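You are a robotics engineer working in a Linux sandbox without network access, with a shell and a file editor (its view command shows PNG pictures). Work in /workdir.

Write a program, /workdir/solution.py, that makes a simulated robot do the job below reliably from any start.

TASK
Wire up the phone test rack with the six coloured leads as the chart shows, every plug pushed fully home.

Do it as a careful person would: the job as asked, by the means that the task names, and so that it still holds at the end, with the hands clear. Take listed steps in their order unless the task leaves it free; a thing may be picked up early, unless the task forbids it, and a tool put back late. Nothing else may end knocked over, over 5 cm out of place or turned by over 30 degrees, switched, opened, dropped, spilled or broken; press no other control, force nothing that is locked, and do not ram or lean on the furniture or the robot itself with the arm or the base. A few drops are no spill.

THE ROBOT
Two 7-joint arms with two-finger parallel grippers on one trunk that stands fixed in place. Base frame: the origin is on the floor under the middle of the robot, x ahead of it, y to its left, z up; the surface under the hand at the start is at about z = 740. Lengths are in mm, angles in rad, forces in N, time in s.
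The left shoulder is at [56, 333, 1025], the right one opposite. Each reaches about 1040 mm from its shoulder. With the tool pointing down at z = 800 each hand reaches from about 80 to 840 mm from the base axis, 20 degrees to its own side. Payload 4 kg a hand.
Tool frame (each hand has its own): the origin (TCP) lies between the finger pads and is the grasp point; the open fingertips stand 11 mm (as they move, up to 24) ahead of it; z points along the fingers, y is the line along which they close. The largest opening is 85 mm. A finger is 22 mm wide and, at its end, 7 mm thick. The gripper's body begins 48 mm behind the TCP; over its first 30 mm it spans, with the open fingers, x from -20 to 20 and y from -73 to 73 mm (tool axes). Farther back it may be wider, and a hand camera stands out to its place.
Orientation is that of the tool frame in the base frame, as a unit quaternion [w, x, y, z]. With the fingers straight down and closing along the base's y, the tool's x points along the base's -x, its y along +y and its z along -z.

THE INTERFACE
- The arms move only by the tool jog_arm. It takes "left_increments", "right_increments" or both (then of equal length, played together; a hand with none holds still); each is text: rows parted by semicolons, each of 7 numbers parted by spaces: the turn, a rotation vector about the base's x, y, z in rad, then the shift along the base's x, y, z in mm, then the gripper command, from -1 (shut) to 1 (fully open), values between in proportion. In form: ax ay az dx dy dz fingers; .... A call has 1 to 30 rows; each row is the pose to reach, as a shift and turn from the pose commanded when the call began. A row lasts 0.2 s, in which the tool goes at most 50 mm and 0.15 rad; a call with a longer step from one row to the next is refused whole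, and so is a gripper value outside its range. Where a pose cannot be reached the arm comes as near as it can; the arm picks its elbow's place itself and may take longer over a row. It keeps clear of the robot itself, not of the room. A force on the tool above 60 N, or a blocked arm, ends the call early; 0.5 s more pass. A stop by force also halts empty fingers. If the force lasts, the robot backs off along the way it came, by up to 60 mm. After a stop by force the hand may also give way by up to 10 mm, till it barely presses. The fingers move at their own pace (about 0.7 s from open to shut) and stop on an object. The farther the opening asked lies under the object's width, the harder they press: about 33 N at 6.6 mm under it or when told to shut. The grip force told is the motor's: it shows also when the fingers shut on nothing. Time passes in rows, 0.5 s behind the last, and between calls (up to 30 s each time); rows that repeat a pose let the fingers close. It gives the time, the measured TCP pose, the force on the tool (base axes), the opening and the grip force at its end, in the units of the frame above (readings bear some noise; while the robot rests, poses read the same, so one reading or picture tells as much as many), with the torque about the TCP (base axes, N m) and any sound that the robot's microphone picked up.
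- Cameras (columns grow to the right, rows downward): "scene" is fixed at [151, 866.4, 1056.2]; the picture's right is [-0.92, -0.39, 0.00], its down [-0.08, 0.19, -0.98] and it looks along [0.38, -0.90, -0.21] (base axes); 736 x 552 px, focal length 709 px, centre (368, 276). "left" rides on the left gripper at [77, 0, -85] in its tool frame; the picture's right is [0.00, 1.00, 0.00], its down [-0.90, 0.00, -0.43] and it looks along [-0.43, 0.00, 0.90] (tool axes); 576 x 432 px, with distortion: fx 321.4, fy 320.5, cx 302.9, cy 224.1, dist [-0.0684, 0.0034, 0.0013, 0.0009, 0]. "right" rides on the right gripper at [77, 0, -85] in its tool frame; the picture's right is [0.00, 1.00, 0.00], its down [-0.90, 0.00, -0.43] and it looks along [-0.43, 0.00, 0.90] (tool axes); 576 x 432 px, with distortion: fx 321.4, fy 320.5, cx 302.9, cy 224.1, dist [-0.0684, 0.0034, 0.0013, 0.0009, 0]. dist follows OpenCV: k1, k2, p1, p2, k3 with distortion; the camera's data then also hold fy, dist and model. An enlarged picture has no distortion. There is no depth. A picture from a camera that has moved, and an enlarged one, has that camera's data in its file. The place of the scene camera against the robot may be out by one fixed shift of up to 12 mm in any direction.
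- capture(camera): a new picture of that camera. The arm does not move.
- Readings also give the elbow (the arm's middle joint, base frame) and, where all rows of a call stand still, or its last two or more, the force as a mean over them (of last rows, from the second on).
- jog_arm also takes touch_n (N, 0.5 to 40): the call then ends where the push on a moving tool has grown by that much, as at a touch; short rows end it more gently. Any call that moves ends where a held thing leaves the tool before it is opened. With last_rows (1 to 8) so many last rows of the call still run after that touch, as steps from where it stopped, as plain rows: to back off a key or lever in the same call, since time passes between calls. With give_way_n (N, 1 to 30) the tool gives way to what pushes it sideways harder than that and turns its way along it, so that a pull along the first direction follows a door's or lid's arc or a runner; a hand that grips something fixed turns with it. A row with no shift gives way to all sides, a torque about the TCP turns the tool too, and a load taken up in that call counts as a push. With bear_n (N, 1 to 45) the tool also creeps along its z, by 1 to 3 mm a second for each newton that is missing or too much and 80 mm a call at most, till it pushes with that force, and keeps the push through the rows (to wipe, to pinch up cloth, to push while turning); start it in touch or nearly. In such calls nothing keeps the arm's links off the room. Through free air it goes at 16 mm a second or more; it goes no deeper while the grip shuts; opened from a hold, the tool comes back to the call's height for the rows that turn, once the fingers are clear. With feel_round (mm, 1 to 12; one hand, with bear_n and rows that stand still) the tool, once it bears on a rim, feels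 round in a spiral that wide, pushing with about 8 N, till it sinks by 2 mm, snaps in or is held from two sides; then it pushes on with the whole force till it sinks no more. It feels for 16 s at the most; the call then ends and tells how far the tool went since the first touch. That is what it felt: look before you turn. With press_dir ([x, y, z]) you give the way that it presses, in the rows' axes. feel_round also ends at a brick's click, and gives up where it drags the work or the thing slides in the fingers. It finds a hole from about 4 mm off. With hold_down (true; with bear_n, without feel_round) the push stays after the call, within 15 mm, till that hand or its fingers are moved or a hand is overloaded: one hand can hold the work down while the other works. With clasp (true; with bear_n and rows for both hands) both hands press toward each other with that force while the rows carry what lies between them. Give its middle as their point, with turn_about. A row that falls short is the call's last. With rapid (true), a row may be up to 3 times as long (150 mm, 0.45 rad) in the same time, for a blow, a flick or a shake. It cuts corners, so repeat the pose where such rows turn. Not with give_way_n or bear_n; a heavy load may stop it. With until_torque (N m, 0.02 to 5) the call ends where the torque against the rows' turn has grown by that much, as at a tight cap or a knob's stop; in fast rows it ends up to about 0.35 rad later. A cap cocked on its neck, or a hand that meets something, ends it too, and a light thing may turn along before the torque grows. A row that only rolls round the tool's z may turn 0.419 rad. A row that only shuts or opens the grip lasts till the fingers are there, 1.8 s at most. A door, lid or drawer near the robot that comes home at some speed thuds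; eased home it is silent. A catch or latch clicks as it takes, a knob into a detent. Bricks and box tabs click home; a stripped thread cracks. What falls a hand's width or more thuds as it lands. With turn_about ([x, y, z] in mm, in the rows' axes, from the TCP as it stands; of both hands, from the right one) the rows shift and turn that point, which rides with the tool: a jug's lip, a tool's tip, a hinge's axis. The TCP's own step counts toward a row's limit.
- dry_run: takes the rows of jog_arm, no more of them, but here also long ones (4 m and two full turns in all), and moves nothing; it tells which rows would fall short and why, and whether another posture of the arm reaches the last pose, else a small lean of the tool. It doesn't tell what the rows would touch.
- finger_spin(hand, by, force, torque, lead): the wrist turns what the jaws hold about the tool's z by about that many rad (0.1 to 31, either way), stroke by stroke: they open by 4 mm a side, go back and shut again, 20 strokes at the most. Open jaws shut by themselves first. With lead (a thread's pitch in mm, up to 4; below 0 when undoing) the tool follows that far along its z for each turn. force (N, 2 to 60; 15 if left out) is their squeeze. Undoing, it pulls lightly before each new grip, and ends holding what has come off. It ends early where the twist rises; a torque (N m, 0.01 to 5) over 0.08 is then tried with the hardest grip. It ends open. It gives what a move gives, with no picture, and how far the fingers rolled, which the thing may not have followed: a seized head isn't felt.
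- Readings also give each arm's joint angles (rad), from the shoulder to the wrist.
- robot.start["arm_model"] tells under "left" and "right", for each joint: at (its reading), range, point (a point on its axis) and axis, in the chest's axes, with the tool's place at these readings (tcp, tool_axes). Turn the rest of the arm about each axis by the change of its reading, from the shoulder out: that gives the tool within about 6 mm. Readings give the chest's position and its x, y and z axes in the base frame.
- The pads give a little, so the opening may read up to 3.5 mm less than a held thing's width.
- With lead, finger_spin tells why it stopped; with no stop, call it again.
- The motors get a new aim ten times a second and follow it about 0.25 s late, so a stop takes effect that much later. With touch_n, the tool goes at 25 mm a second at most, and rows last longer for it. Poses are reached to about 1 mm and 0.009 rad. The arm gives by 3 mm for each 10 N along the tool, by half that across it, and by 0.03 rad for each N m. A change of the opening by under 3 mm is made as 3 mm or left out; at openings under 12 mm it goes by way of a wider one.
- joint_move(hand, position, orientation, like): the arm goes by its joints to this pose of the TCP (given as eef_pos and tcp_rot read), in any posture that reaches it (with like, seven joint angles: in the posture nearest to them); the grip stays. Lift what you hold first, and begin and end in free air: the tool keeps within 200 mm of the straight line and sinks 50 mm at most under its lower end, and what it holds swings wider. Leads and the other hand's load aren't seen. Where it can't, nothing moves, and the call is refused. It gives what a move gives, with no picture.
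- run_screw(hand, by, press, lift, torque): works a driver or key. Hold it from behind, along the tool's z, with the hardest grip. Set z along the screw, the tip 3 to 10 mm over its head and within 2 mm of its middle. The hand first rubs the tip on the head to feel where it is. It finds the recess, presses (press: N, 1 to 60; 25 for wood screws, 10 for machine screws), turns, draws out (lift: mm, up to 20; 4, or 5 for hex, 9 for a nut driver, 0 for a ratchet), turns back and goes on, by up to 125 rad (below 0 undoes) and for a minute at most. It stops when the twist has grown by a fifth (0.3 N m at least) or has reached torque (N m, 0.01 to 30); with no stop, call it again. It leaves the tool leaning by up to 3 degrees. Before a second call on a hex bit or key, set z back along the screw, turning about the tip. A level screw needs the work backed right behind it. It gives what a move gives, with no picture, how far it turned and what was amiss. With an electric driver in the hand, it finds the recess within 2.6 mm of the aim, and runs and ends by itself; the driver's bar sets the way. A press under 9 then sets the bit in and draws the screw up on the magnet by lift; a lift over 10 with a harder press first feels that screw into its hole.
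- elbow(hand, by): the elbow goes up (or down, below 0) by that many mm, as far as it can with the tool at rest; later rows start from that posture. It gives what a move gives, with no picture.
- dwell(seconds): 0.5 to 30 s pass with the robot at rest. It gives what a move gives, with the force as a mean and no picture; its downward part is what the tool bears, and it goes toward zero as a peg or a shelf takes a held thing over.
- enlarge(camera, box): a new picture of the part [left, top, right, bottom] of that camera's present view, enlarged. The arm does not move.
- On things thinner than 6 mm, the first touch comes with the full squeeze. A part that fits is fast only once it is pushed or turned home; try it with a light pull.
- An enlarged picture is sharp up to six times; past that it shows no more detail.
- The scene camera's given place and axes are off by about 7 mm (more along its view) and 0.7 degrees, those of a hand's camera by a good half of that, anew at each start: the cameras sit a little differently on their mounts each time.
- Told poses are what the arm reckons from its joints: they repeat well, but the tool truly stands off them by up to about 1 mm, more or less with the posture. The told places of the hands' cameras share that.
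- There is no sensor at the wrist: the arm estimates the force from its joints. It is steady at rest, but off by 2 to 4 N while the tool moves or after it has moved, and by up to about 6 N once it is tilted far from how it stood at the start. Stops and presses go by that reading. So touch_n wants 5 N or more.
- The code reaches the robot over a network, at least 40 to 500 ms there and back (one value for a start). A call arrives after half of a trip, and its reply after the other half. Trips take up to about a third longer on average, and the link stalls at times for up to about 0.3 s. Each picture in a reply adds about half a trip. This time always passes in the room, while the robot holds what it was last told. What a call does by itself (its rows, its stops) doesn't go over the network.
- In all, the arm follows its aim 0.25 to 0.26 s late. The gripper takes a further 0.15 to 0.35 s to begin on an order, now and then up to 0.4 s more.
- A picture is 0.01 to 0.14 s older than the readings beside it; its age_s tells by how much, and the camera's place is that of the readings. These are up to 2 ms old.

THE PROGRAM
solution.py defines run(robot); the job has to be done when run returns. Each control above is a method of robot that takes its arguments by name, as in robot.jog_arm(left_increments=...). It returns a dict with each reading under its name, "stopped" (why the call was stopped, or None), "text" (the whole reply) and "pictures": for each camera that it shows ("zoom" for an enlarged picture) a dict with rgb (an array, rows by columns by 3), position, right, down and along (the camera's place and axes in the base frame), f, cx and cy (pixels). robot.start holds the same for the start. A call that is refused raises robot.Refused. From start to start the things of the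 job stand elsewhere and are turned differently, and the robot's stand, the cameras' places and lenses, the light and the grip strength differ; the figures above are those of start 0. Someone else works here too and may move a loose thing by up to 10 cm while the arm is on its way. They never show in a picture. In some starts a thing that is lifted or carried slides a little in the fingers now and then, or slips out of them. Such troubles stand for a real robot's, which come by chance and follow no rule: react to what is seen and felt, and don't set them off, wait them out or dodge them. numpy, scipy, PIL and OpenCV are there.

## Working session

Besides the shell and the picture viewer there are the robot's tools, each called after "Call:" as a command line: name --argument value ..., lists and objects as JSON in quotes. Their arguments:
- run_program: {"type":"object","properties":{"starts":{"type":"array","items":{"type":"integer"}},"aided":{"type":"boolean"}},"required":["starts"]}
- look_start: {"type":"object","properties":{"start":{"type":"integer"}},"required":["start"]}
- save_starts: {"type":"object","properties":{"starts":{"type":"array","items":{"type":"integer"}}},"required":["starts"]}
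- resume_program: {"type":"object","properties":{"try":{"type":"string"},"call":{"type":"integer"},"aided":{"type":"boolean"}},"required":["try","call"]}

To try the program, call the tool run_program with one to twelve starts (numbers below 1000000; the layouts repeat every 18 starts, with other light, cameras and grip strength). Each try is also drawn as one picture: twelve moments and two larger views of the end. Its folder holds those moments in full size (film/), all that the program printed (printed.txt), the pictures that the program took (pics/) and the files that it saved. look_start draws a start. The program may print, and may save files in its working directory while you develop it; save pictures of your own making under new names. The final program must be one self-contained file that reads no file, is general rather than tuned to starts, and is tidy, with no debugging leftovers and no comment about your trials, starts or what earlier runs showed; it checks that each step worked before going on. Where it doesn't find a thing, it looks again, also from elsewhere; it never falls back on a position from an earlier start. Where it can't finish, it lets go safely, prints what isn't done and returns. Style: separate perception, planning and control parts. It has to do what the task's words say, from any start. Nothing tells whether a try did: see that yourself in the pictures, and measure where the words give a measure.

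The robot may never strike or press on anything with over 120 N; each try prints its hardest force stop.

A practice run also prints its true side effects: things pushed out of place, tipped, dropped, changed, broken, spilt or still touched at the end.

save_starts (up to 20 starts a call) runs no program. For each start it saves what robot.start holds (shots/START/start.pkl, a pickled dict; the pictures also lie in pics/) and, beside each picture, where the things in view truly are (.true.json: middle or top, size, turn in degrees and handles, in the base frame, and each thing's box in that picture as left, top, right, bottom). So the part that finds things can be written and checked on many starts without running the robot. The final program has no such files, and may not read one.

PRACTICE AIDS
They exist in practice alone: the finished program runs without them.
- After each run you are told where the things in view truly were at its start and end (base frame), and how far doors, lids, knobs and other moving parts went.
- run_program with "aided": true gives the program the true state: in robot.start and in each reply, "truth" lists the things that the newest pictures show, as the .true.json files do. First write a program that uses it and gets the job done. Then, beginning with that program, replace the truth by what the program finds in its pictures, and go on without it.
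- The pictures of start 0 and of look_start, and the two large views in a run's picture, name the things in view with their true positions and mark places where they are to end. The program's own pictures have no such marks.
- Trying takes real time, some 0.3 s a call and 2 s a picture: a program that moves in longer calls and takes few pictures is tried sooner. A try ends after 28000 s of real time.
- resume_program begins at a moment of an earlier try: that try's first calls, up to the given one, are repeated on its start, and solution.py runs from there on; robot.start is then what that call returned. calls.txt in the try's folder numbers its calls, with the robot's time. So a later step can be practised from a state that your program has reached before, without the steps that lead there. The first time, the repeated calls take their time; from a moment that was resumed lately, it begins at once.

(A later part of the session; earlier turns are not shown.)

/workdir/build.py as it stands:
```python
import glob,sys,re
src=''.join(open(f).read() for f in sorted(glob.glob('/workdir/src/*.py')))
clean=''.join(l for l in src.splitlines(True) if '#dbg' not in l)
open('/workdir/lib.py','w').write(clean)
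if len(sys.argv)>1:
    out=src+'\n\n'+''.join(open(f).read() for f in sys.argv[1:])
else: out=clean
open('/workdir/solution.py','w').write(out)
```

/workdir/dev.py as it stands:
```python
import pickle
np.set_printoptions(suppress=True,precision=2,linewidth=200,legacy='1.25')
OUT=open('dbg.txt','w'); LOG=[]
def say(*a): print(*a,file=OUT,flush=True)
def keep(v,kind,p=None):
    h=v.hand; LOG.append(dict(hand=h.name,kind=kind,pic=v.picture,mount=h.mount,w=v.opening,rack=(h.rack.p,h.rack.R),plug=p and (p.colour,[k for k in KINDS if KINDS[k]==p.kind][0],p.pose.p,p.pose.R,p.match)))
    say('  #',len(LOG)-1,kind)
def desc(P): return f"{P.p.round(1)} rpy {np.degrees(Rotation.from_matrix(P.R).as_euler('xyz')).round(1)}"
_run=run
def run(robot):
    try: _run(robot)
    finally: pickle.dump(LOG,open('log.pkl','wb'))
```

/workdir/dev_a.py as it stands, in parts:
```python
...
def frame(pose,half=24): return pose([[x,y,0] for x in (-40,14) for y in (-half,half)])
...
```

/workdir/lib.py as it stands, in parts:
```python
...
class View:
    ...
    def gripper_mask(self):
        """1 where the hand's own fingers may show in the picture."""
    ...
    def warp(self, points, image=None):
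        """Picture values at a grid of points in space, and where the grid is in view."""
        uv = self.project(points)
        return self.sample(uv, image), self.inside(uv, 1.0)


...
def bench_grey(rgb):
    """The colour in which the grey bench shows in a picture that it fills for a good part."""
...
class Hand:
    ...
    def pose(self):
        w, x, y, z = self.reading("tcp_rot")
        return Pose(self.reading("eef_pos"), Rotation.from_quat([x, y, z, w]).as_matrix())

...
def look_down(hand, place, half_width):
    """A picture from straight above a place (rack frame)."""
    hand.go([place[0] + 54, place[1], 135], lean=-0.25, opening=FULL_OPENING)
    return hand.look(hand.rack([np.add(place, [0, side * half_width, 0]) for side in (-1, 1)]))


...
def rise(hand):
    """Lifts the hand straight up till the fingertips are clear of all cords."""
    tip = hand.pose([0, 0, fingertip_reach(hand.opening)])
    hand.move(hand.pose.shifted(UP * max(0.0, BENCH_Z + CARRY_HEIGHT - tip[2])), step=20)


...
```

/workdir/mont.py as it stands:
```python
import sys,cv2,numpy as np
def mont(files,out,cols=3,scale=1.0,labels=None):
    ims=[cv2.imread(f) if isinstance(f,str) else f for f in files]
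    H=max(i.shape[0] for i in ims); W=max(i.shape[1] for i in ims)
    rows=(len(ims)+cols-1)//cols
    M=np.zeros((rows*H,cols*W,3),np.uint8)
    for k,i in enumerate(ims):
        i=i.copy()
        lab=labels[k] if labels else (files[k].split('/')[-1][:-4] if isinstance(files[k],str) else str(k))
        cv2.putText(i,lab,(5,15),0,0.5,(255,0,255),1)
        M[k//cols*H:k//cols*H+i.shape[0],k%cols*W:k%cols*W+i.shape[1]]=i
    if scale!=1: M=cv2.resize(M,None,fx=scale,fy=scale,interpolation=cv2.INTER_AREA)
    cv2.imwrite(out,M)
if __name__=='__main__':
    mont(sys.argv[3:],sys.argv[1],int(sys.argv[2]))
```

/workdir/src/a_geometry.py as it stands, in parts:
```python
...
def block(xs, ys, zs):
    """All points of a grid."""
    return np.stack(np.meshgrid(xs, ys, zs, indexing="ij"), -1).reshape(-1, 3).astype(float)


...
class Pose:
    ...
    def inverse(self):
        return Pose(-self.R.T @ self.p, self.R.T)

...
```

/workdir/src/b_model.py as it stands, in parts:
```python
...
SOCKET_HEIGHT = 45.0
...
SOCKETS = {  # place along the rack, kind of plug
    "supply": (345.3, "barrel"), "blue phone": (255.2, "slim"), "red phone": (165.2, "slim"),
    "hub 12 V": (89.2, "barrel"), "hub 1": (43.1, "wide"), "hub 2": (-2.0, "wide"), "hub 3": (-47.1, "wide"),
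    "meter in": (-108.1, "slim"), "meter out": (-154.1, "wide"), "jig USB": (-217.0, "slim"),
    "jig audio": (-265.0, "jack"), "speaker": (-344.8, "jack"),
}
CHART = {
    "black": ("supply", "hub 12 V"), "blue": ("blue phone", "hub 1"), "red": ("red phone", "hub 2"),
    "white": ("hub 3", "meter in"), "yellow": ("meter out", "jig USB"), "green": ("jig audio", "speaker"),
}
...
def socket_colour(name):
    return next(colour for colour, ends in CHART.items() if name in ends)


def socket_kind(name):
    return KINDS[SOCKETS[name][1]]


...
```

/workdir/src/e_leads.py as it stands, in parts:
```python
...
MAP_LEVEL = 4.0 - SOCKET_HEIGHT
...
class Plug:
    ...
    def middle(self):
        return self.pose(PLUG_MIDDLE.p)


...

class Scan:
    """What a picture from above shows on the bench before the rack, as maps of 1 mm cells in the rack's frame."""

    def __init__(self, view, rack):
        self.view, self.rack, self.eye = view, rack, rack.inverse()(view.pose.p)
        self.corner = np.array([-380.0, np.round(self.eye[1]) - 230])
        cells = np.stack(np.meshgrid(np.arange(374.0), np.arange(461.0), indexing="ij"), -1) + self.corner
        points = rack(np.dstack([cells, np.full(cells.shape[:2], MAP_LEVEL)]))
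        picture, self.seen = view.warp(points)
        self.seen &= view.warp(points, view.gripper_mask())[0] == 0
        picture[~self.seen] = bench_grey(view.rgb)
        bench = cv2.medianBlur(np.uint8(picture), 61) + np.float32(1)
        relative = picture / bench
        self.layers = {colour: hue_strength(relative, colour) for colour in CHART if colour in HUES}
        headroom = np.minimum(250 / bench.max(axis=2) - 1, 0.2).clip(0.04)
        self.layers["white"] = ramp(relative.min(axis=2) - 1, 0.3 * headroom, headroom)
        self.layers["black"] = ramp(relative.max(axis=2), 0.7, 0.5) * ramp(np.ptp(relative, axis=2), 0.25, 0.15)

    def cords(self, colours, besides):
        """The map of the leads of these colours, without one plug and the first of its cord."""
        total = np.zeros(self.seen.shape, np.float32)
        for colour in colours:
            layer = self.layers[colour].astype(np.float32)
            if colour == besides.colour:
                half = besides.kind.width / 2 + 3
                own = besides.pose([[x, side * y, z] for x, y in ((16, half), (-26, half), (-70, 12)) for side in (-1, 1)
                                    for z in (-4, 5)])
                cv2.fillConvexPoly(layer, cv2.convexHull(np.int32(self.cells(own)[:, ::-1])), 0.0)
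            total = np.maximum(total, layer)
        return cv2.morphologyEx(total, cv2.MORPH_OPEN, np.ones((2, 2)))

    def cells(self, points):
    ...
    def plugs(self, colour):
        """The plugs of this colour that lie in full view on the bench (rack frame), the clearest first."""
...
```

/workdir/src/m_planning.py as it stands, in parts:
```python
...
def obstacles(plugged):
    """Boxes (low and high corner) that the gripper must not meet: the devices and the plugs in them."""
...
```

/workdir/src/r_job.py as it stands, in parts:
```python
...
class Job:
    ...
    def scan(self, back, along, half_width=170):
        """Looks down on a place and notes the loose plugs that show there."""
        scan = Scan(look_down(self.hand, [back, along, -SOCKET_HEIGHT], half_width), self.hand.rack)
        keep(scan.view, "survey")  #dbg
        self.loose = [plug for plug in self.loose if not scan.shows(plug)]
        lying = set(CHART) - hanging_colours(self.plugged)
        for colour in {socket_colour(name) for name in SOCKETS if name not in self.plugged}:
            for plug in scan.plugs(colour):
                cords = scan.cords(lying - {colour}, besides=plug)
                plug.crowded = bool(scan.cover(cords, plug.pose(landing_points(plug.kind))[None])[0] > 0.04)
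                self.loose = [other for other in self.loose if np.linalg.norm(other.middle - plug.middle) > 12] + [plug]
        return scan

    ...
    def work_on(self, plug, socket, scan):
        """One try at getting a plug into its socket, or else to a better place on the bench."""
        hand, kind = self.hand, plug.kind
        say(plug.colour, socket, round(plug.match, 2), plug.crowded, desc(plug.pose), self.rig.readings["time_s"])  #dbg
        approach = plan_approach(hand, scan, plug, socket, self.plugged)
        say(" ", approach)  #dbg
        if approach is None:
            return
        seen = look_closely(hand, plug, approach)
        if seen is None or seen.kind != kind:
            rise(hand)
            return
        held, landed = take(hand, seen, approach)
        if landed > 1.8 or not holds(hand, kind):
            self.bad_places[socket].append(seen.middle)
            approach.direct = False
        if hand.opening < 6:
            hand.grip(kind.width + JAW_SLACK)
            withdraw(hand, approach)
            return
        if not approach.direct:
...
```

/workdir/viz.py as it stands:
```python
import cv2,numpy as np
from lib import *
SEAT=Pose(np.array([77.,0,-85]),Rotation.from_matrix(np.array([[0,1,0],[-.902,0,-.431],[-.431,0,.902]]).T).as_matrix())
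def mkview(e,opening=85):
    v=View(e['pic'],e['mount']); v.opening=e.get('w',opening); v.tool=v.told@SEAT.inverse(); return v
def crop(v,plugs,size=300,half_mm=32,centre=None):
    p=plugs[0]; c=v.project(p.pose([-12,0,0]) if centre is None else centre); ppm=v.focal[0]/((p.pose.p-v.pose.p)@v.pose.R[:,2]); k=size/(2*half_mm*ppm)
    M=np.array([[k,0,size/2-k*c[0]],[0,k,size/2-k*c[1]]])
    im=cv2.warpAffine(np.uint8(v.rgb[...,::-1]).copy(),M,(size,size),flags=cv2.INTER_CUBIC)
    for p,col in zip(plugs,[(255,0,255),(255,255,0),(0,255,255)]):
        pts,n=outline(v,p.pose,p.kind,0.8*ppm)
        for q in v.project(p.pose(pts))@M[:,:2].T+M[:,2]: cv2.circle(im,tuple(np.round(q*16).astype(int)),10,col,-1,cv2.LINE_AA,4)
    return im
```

View /workdir/v/a.png

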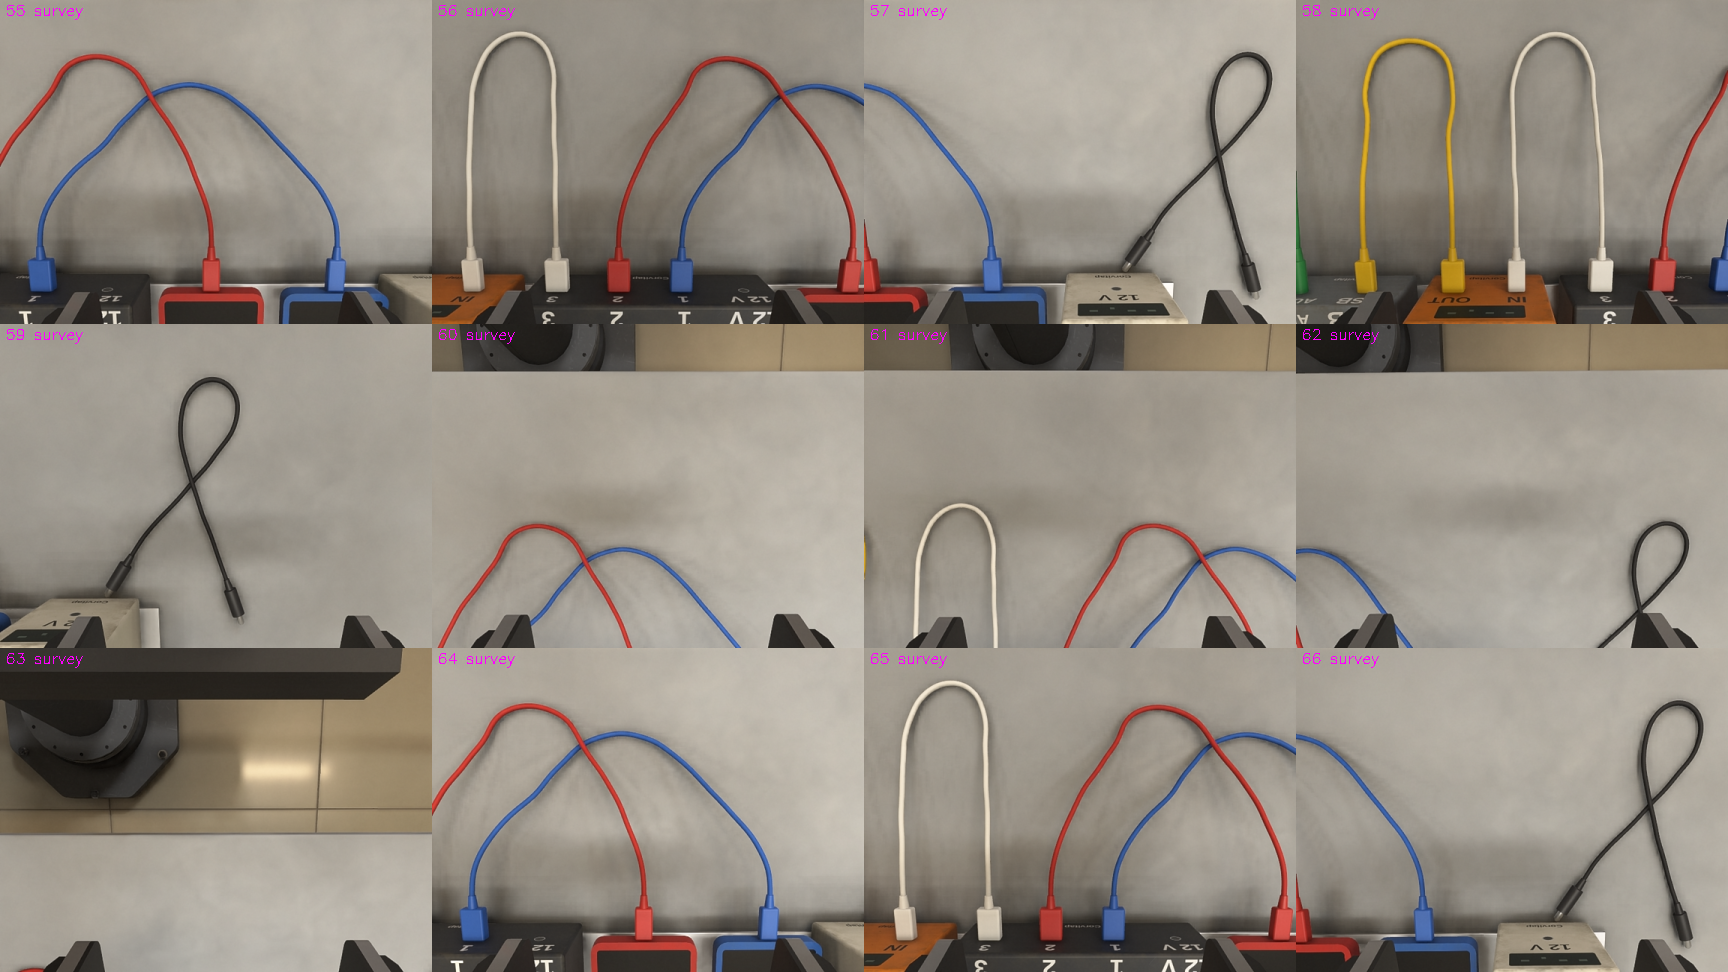

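```bash
cd /workdir && python - <<'E'
p='src/e_leads.py'; s=open(p).read()
s=s.replace('''    """What a picture from above shows on the bench before the rack, as maps of 1 mm cells in the rack's frame."""

    def __init__(self, view, rack):
        self.view, self.rack, self.eye = view, rack, rack.inverse()(view.pose.p)
        self.corner = np.array([-380.0, np.round(self.eye[1]) - 230])
        cells = np.stack(np.meshgrid(np.arange(374.0), np.arange(461.0), indexing="ij"), -1) + self.corner
        points = rack(np.dstack([cells, np.full(cells.shape[:2], MAP_LEVEL)]))
        picture, self.seen = view.warp(points)
        self.seen &= view.warp(points, view.gripper_mask())[0] == 0
        picture[~self.seen] = bench_grey(view.rgb)
''','''    """What a picture from above shows on the bench, as maps of 1 mm cells in the rack's frame.
    What lies in the given boxes, the rack and the plugs in it, is left out."""

    def __init__(self, view, rack, boxes):
        self.view, self.rack, self.eye = view, rack, rack.inverse()(view.pose.p)
        self.corner = np.round(self.eye[:2]) - [260, 230]
        cells = np.stack(np.meshgrid(np.arange(421.0), np.arange(461.0), indexing="ij"), -1) + self.corner
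        points = rack(np.dstack([cells, np.full(cells.shape[:2], MAP_LEVEL)]))
        picture, self.seen = view.warp(points)
        self.seen &= view.warp(points, view.gripper_mask())[0] == 0
        blank = np.uint8(~self.seen)
        for low, high in boxes:
            corners = self.cells(block(*np.column_stack([low - 2, high + 2])))
            cv2.fillConvexPoly(blank, cv2.convexHull(np.int32(np.round(corners[:, ::-1]))), 1)
        picture[blank > 0] = bench_grey(view.rgb)
''')
s=s.replace('''        bench = cv2.medianBlur(np.uint8(picture), 61) + np.float32(1)
        relative = picture / bench
''','''        bench = cv2.medianBlur(np.uint8(picture), 61) + np.float32(1)
        relative = np.where(blank[..., None], 1, picture / bench)
''')
open(p,'w').write(s)
p='src/r_job.py'; s=open(p).read()
s=s.replace('''Scan(look_down(self.hand, [back, along, -SOCKET_HEIGHT], half_width), self.hand.rack)''','''Scan(look_down(self.hand, [back, along, -SOCKET_HEIGHT], half_width), self.hand.rack, obstacles(self.plugged))''')
open(p,'w').write(s)
E
python build.py dev.py
cat > t13.py <<'E'
import pickle,sys
from viz import *
from mont import mont
log=pickle.load(open(f'runs/{sys.argv[1]}/log.pkl','rb')); ims=[];labs=[]
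COL=dict(black=(0,0,0),white=(255,255,255),red=(0,0,255),yellow=(0,255,255),green=(0,160,0),blue=(255,0,0))
plugged=[n for n in SOCKETS if socket_colour(n) in sys.argv[3].split(',')] if len(sys.argv)>3 else []
for i in map(int,sys.argv[2].split(',')):
    e=log[i]; v=mkview(e); sc=Scan(v,Pose(*e['rack']),obstacles(plugged))
    im=np.full(sc.seen.shape+(3,),150.); im[~sc.seen]=110
    for c,l in sc.layers.items(): im+=(np.array(COL[c])-im)*l[...,None]
    im=np.uint8(im)
    for c in CHART:
        for p in sc.plugs(c):
            q=sc.cells(p.pose([[0,0,0],[-24,0,0]]))[:,::-1].astype(int); cv2.line(im,tuple(map(int,q[0])),tuple(map(int,q[1])),(255,0,255),1); cv2.circle(im,tuple(map(int,q[0])),3,(255,0,255),1)
            print(i,c,p.kind.width,round(p.match,2),p.middle.round(),round(np.degrees(p.pose.yaw)))
    ims.append(im); labs.append(str(i))
mont(ims,'v/a.png',4,1,labs)
E
python t13.py 012_start0 22,25,29,37,40,57,59,56 green,yellow,white
```

```text
22 blue 12.5 1.0 [-69. 173. -41.] 15
22 blue 16.0 0.68 [-55. 123. -40.] 15
22 red 16.0 1.0 [-99.  15. -40.] 4
22 red 12.5 1.0 [-103.   67.  -41.] 5
25 black 11.0 1.0 [-40. 257. -40.] 9
25 black 11.0 1.0 [-48. 309. -40.] 9
25 blue 12.5 0.92 [-70. 172. -41.] 15
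29 black 11.0 0.82 [-38. 258. -40.] -8
29 blue 16.0 1.0 [-55. 122. -40.] 15
29 blue 12.5 0.98 [-69. 173. -41.] 16
29 red 12.5 0.92 [-101.   67.  -41.] 18
37 blue 12.5 1.0 [-68. 171. -41.] 27
37 red 12.5 0.9 [-101.   67.  -41.] 18
40 red 12.5 0.82 [-100.   68.  -41.] 18
57 black 11.0 0.97 [-20. 367. -40.] -33
59 black 11.0 1.0 [  4. 463. -40.] 19
59 black 11.0 0.95 [-20. 367. -40.] -33
```

View /workdir/v/a.png

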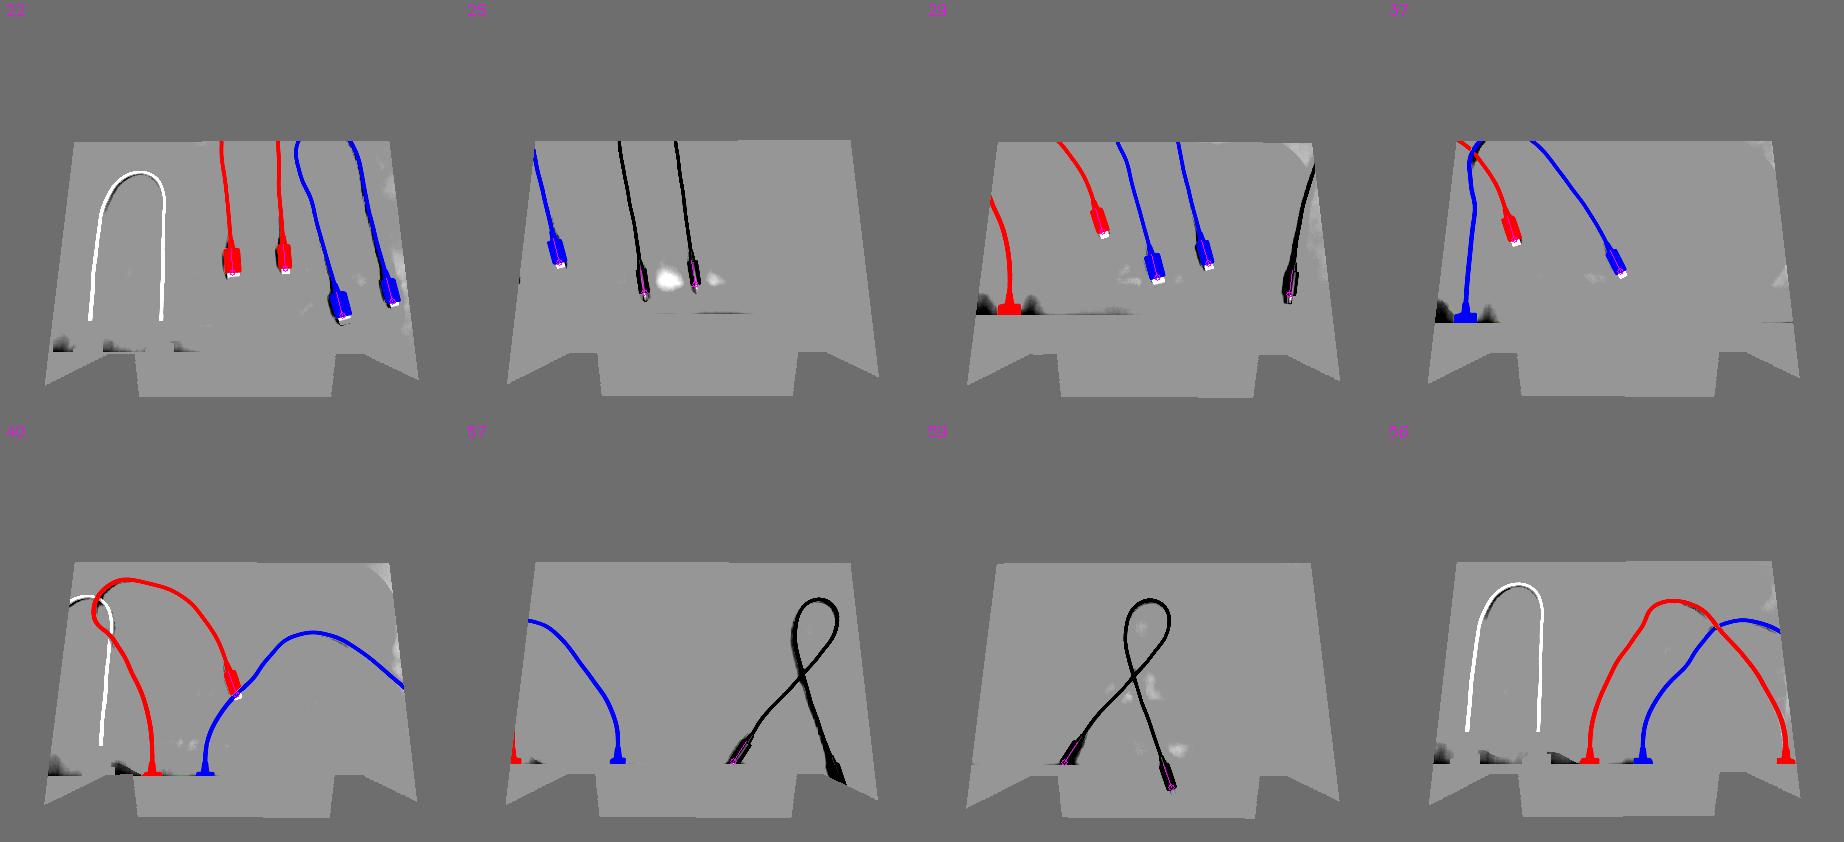

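```bash
cd /workdir && python - <<'E'
p='src/e_leads.py'; s=open(p).read()
s=s.replace('''            layer = self.layers[colour].astype(np.float32)
            if colour == besides.colour:
''','''            layer = long_parts(self.layers[colour])
            if colour == besides.colour:
''')
s=s.replace('''        return cv2.morphologyEx(total, cv2.MORPH_OPEN, np.ones((2, 2)))
''','''        return total
''')
s=s.replace('''class Scan:''','''def long_parts(layer):
    """A colour's map without specks such as glints and scraps of shadow."""
    solid = cv2.morphologyEx(np.uint8(layer > 0.5), cv2.MORPH_OPEN, np.ones((2, 2)))
    _, labels, boxes, _ = cv2.connectedComponentsWithStats(solid)
    return np.float32(solid * (np.hypot(boxes[:, cv2.CC_STAT_WIDTH], boxes[:, cv2.CC_STAT_HEIGHT]) > 35)[labels])


class Scan:''')
open(p,'w').write(s)
p='src/r_job.py'; s=open(p).read()
s=s.replace('''        if seen is None or seen.kind != kind:
            rise(hand)
            return
''','''        if seen is None or (seen.kind != kind and self.other_end(socket) in self.plugged):
            rise(hand)
            return
        if seen.kind != kind:
            socket, kind = self.other_end(socket), seen.kind
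''')
s=s.replace('self.other_end','other_end')
open(p,'w').write(s)
p='src/b_model.py'; s=open(p).read()
s=s.replace('''def socket_kind(name):''','''def other_end(name):
    return next(other for other in CHART[socket_colour(name)] if other != name)


def socket_kind(name):''')
open(p,'w').write(s)
E
python build.py dev.py
```

```text
(no output)
```

Call:
run_program --starts '[108,109,110,111,112,113]'

```text
start 108: the program ran to its end; ended at 536 s after 338 calls; force stops 0; side effects: none; picture: runs/015_start108/film.png
truly, at the start (base frame, mm): black lead middle [426.0, 354.0, 742.0]; black barrel plug middle [527.0, 396.0, 745.0], turned -81.0 degrees; black barrel plug middle [535.0, 345.0, 745.0], turned -81.0 degrees; blue lead middle [410.0, 207.0, 742.0]; blue slim plug middle [504.0, 259.0, 744.0], turned -75.0 degrees; blue wide plug middle [519.0, 209.0, 744.0], turned -75.0 degrees; red lead middle [368.0, 119.0, 742.0]; red slim plug middle [470.0, 154.0, 744.0], turned -86.0 degrees; red wide plug middle [475.0, 102.0, 744.0], turned -86.0 degrees; white lead middle [379.0, 4.0, 742.0]; white wide plug middle [472.0, 60.0, 744.0], turned -71.0 degrees; white slim plug middle [487.0, 10.0, 744.0], turned -75.0 degrees; yellow lead middle [388.0, -67.0, 742.0]; yellow wide plug middle [493.0, -38.0, 744.0], turned -87.0 degrees; yellow slim plug middle [493.0, -90.0, 744.0], turned -89.0 degrees; green lead middle [362.0, -200.0, 742.0]
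truly, at the end (base frame, mm): black lead middle [482.0, 304.0, 768.0]; black barrel plug middle [562.0, 432.0, 785.0], turned -90.0 degrees; black barrel plug middle [562.0, 176.0, 785.0], turned -90.0 degrees; blue lead middle [472.0, 236.0, 763.0]; blue slim plug middle [560.0, 341.0, 785.0], turned -88.0 degrees; blue wide plug middle [562.0, 130.0, 785.0], turned -90.0 degrees; red lead middle [465.0, 168.0, 764.0]; red slim plug middle [561.0, 252.0, 785.0], turned -90.0 degrees; red wide plug middle [562.0, 85.0, 785.0], turned -90.0 degrees; white lead middle [459.0, 8.0, 764.0]; white wide plug middle [562.0, 40.0, 785.0], turned -90.0 degrees; white slim plug middle [561.0, -21.0, 785.0], turned -89.0 degrees; yellow lead middle [459.0, -100.0, 764.0]; yellow wide plug middle [561.0, -67.0, 785.0], turned -90.0 degrees; yellow slim plug middle [561.0, -130.0, 785.0], turned -90.0 degrees; green lead middle [459.0, -219.0, 764.0]
All twelve plugs are home.

start 109: the program ran to its end; ended at 704 s after 440 calls; force stops 0; side effects: none; picture: runs/015_start109/film.png
truly, at the start (base frame, mm): black lead middle [363.0, 264.0, 742.0]; black barrel plug middle [467.0, 230.0, 745.0], turned -122.0 degrees; black barrel plug middle [440.0, 186.0, 745.0], turned -122.0 degrees; blue lead middle [451.0, 138.0, 742.0]; blue slim plug middle [556.0, 114.0, 744.0], turned -117.0 degrees; blue wide plug middle [533.0, 67.0, 744.0], turned -117.0 degrees; red lead middle [452.0, -3.0, 742.0]; red slim plug middle [560.0, 2.0, 744.0], turned -101.0 degrees; red wide plug middle [551.0, -49.0, 744.0], turned -101.0 degrees; white lead middle [459.0, -127.0, 742.0]; white wide plug middle [568.0, -124.0, 744.0], turned -102.0 degrees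; white slim plug middle [556.0, -175.0, 744.0], turned -102.0 degrees; yellow lead middle [399.0, -276.0, 742.0]; yellow wide plug middle [500.0, -238.0, 744.0], turned -83.0 degrees; yellow slim plug middle [505.0, -289.0, 744.0], turned -83.0 degrees; green lead middle [468.0, -327.0, 742.0]
truly, at the end (base frame, mm): black lead middle [532.0, 155.0, 768.0]; black barrel plug middle [612.0, 282.0, 785.0], turned -89.0 degrees; black barrel plug middle [612.0, 26.0, 785.0], turned -90.0 degrees; blue lead middle [522.0, 86.0, 763.0]; blue slim plug middle [610.0, 192.0, 785.0], turned -89.0 degrees; blue wide plug middle [611.0, -20.0, 785.0], turned -91.0 degrees; red lead middle [514.0, -6.0, 753.0]; red slim plug middle [613.0, 77.0, 744.0], turned -65.0 degrees; red wide plug middle [612.0, -65.0, 785.0], turned -90.0 degrees; white lead middle [509.0, -141.0, 764.0]; white wide plug middle [612.0, -110.0, 785.0], turned -90.0 degrees; white slim plug middle [611.0, -171.0, 785.0], turned -90.0 degrees; yellow lead middle [509.0, -250.0, 764.0]; yellow wide plug middle [612.0, -217.0, 785.0], turned -90.0 degrees; yellow slim plug middle [611.0, -280.0, 785.0], turned -90.0 degrees; green lead middle [513.0, -389.0, 765.0]
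Not done: red lead in red phone, white lead in hub 3

start 110: the program ran to its end; ended at 503 s after 360 calls; force stops 0; side effects: none; picture: runs/015_start110/film.png
truly, at the start (base frame, mm): black lead middle [290.0, 273.0, 742.0]; black barrel plug middle [382.0, 331.0, 745.0], turned -71.0 degrees; black barrel plug middle [399.0, 282.0, 745.0], turned -71.0 degrees; blue lead middle [336.0, 200.0, 742.0]; blue slim plug middle [439.0, 229.0, 744.0], turned -89.0 degrees; blue wide plug middle [442.0, 177.0, 744.0], turned -89.0 degrees; red lead middle [325.0, 66.0, 742.0]; red slim plug middle [432.0, 75.0, 744.0], turned -99.0 degrees; red wide plug middle [425.0, 23.0, 744.0], turned -99.0 degrees; white lead middle [282.0, -47.0, 742.0]; white wide plug middle [390.0, -28.0, 744.0], turned -83.0 degrees; white slim plug middle [383.0, -67.0, 744.0], turned -87.0 degrees; yellow lead middle [300.0, -122.0, 742.0]; yellow wide plug middle [407.0, -132.0, 744.0], turned -110.0 degrees; yellow slim plug middle [390.0, -181.0, 744.0], turned -109.0 degrees; green lead middle [274.0, -207.0, 742.0]
truly, at the end (base frame, mm): black lead middle [381.0, 202.0, 768.0]; black barrel plug middle [462.0, 332.0, 785.0], turned -90.0 degrees; black barrel plug middle [462.0, 76.0, 785.0], turned -90.0 degrees; blue lead middle [372.0, 135.0, 765.0]; blue slim plug middle [460.0, 242.0, 785.0], turned -89.0 degrees; blue wide plug middle [462.0, 30.0, 785.0], turned -90.0 degrees; red lead middle [366.0, 69.0, 763.0]; red slim plug middle [461.0, 152.0, 785.0], turned -90.0 degrees; red wide plug middle [462.0, -15.0, 785.0], turned -90.0 degrees; white lead middle [359.0, -92.0, 764.0]; white wide plug middle [462.0, -60.0, 785.0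], turned -90.0 degrees; white slim plug middle [461.0, -121.0, 785.0], turned -90.0 degrees; yellow lead middle [358.0, -201.0, 763.0]; yellow wide plug middle [461.0, -167.0, 785.0], turned -90.0 degrees; yellow slim plug middle [460.0, -230.0, 785.0], turned -90.0 degrees; green lead middle [359.0, -319.0, 764.0]
All twelve plugs are home.

start 111: the program ran to its end; ended at 571 s after 396 calls; force stops 0; side effects: none; picture: runs/015_start111/film.png
truly, at the start (base frame, mm): black lead middle [319.0, 201.0, 742.0]; black barrel plug middle [426.0, 222.0, 745.0], turned -93.0 degrees; black barrel plug middle [424.0, 170.0, 745.0], turned -93.0 degrees; blue lead middle [260.0, 85.0, 743.0]; blue slim plug middle [358.0, 134.0, 744.0], turned -71.0 degrees; blue wide plug middle [365.0, 86.0, 745.0], turned -76.0 degrees; red lead middle [314.0, 34.0, 742.0]; red slim plug middle [422.0, 42.0, 744.0], turned -95.0 degrees; red wide plug middle [413.0, -8.0, 744.0], turned -100.0 degrees; white lead middle [334.0, -135.0, 742.0]; white wide plug middle [438.0, -105.0, 744.0], turned -88.0 degrees; white slim plug middle [439.0, -157.0, 744.0], turned -88.0 degrees; yellow lead middle [255.0, -215.0, 742.0]; yellow wide plug middle [356.0, -175.0, 744.0], turned -82.0 degrees; yellow slim plug middle [362.0, -227.0, 744.0], turned -82.0 degrees; green lead middle [258.0, -353.0, 742.0]
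truly, at the end (base frame, mm): black lead middle [386.0, 151.0, 803.0]; black barrel plug middle [462.0, 282.0, 785.0], turned -89.0 degrees; black barrel plug middle [462.0, 26.0, 785.0], turned -90.0 degrees; blue lead middle [372.0, 87.0, 768.0]; blue slim plug middle [460.0, 193.0, 786.0], turned -91.0 degrees; blue wide plug middle [462.0, -20.0, 785.0], turned -90.0 degrees; red lead middle [365.0, 19.0, 763.0]; red slim plug middle [461.0, 102.0, 785.0], turned -90.0 degrees; red wide plug middle [462.0, -65.0, 785.0], turned -90.0 degrees; white lead middle [359.0, -139.0, 764.0]; white wide plug middle [462.0, -110.0, 785.0], turned -90.0 degrees; white slim plug middle [461.0, -171.0, 785.0], turned -90.0 degrees; yellow lead middle [359.0, -250.0, 764.0]; yellow wide plug middle [462.0, -217.0, 785.0], turned -90.0 degrees; yellow slim plug middle [461.0, -280.0, 785.0], turned -90.0 degrees; green lead middle [359.0, -369.0, 764.0]
Not done: white lead in hub 3

start 112: the program ran to its end; ended at 667 s after 374 calls; force stops 0; side effects: none; picture: runs/015_start112/film.png
truly, at the start (base frame, mm): black lead middle [418.0, 217.0, 742.0]; black barrel plug middle [522.0, 249.0, 745.0], turned -86.0 degrees; black barrel plug middle [526.0, 197.0, 745.0], turned -86.0 degrees; blue lead middle [372.0, 154.0, 742.0]; blue slim plug middle [480.0, 161.0, 744.0], turned -101.0 degrees; blue wide plug middle [471.0, 109.0, 744.0], turned -101.0 degrees; red lead middle [401.0, -73.0, 742.0]; red slim plug middle [488.0, -15.0, 744.0], turned -65.0 degrees; red wide plug middle [510.0, -55.0, 744.0], turned -69.0 degrees; white lead middle [438.0, -168.0, 742.0]; white wide plug middle [538.0, -129.0, 744.0], turned -80.0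 degrees; white slim plug middle [547.0, -179.0, 744.0], turned -84.0 degrees; yellow lead middle [439.0, -289.0, 742.0]; yellow wide plug middle [541.0, -251.0, 744.0], turned -83.0 degrees; yellow slim plug middle [546.0, -303.0, 744.0], turned -83.0 degrees; green lead middle [375.0, -429.0, 742.0]
truly, at the end (base frame, mm): black lead middle [483.0, 143.0, 769.0]; black barrel plug middle [561.0, 282.0, 785.0], turned -88.0 degrees; black barrel plug middle [562.0, 26.0, 785.0], turned -91.0 degrees; blue lead middle [477.0, 99.0, 766.0]; blue slim plug middle [561.0, 192.0, 785.0], turned -90.0 degrees; blue wide plug middle [561.0, -20.0, 785.0], turned -91.0 degrees; red lead middle [467.0, 9.0, 764.0]; red slim plug middle [560.0, 102.0, 785.0], turned -89.0 degrees; red wide plug middle [562.0, -65.0, 785.0], turned -90.0 degrees; white lead middle [452.0, -138.0, 753.0]; white wide plug middle [562.0, -110.0, 785.0], turned -90.0 degrees; white slim plug middle [547.0, -179.0, 744.0], turned -86.0 degrees; yellow lead middle [459.0, -247.0, 764.0]; yellow wide plug middle [562.0, -217.0, 785.0], turned -90.0 degrees; yellow slim plug middle [561.0, -280.0, 785.0], turned -90.0 degrees; green lead middle [459.0, -370.0, 764.0]
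Not done: white lead in hub 3, white lead in meter in

start 113: the program ran to its end; ended at 728 s after 443 calls; force stops 0; side effects: pressed on wallx- with the arm or base; picture: runs/015_start113/film.png
truly, at the start (base frame, mm): black lead middle [416.0, 88.0, 742.0]; black barrel plug middle [495.0, 163.0, 745.0], turned -60.0 degrees; black barrel plug middle [521.0, 118.0, 745.0], turned -60.0 degrees; blue lead middle [472.0, -21.0, 744.0]; blue slim plug middle [552.0, 50.0, 744.0], turned -64.0 degrees; blue wide plug middle [578.0, 5.0, 745.0], turned -62.0 degrees; red lead middle [482.0, -26.0, 743.0]; red slim plug middle [586.0, -54.0, 744.0], turned -119.0 degrees; red wide plug middle [562.0, -100.0, 744.0], turned -118.0 degrees; white lead middle [446.0, -158.0, 742.0]; white wide plug middle [554.0, -149.0, 744.0], turned -99.0 degrees; white slim plug middle [545.0, -200.0, 744.0], turned -99.0 degrees; yellow lead middle [471.0, -237.0, 742.0]; yellow wide plug middle [579.0, -253.0, 744.0], turned -112.0 degrees; yellow slim plug middle [558.0, -301.0, 744.0], turned -112.0 degrees; green lead middle [383.0, -398.0, 742.0]
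truly, at the end (base frame, mm): black lead middle [532.0, 104.0, 766.0]; black barrel plug middle [612.0, 232.0, 784.0], turned -90.0 degrees; black barrel plug middle [612.0, -24.0, 785.0], turned -90.0 degrees; blue lead middle [507.0, 86.0, 760.0]; blue slim plug middle [611.0, 142.0, 785.0], turned -90.0 degrees; blue wide plug middle [587.0, 85.0, 750.0], turned -50.0 degrees; red lead middle [516.0, -26.0, 762.0]; red slim plug middle [611.0, 52.0, 784.0], turned -90.0 degrees; red wide plug middle [612.0, -115.0, 785.0], turned -90.0 degrees; white lead middle [509.0, -192.0, 764.0]; white wide plug middle [612.0, -160.0, 785.0], turned -90.0 degrees; white slim plug middle [611.0, -221.0, 785.0], turned -90.0 degrees; yellow lead middle [509.0, -300.0, 764.0]; yellow wide plug middle [612.0, -267.0, 785.0], turned -90.0 degrees; yellow slim plug middle [611.0, -330.0, 785.0], turned -90.0 degrees; green lead middle [490.0, -482.0, 754.0]
Not done: blue lead in hub 1, green lead in jig audio
```

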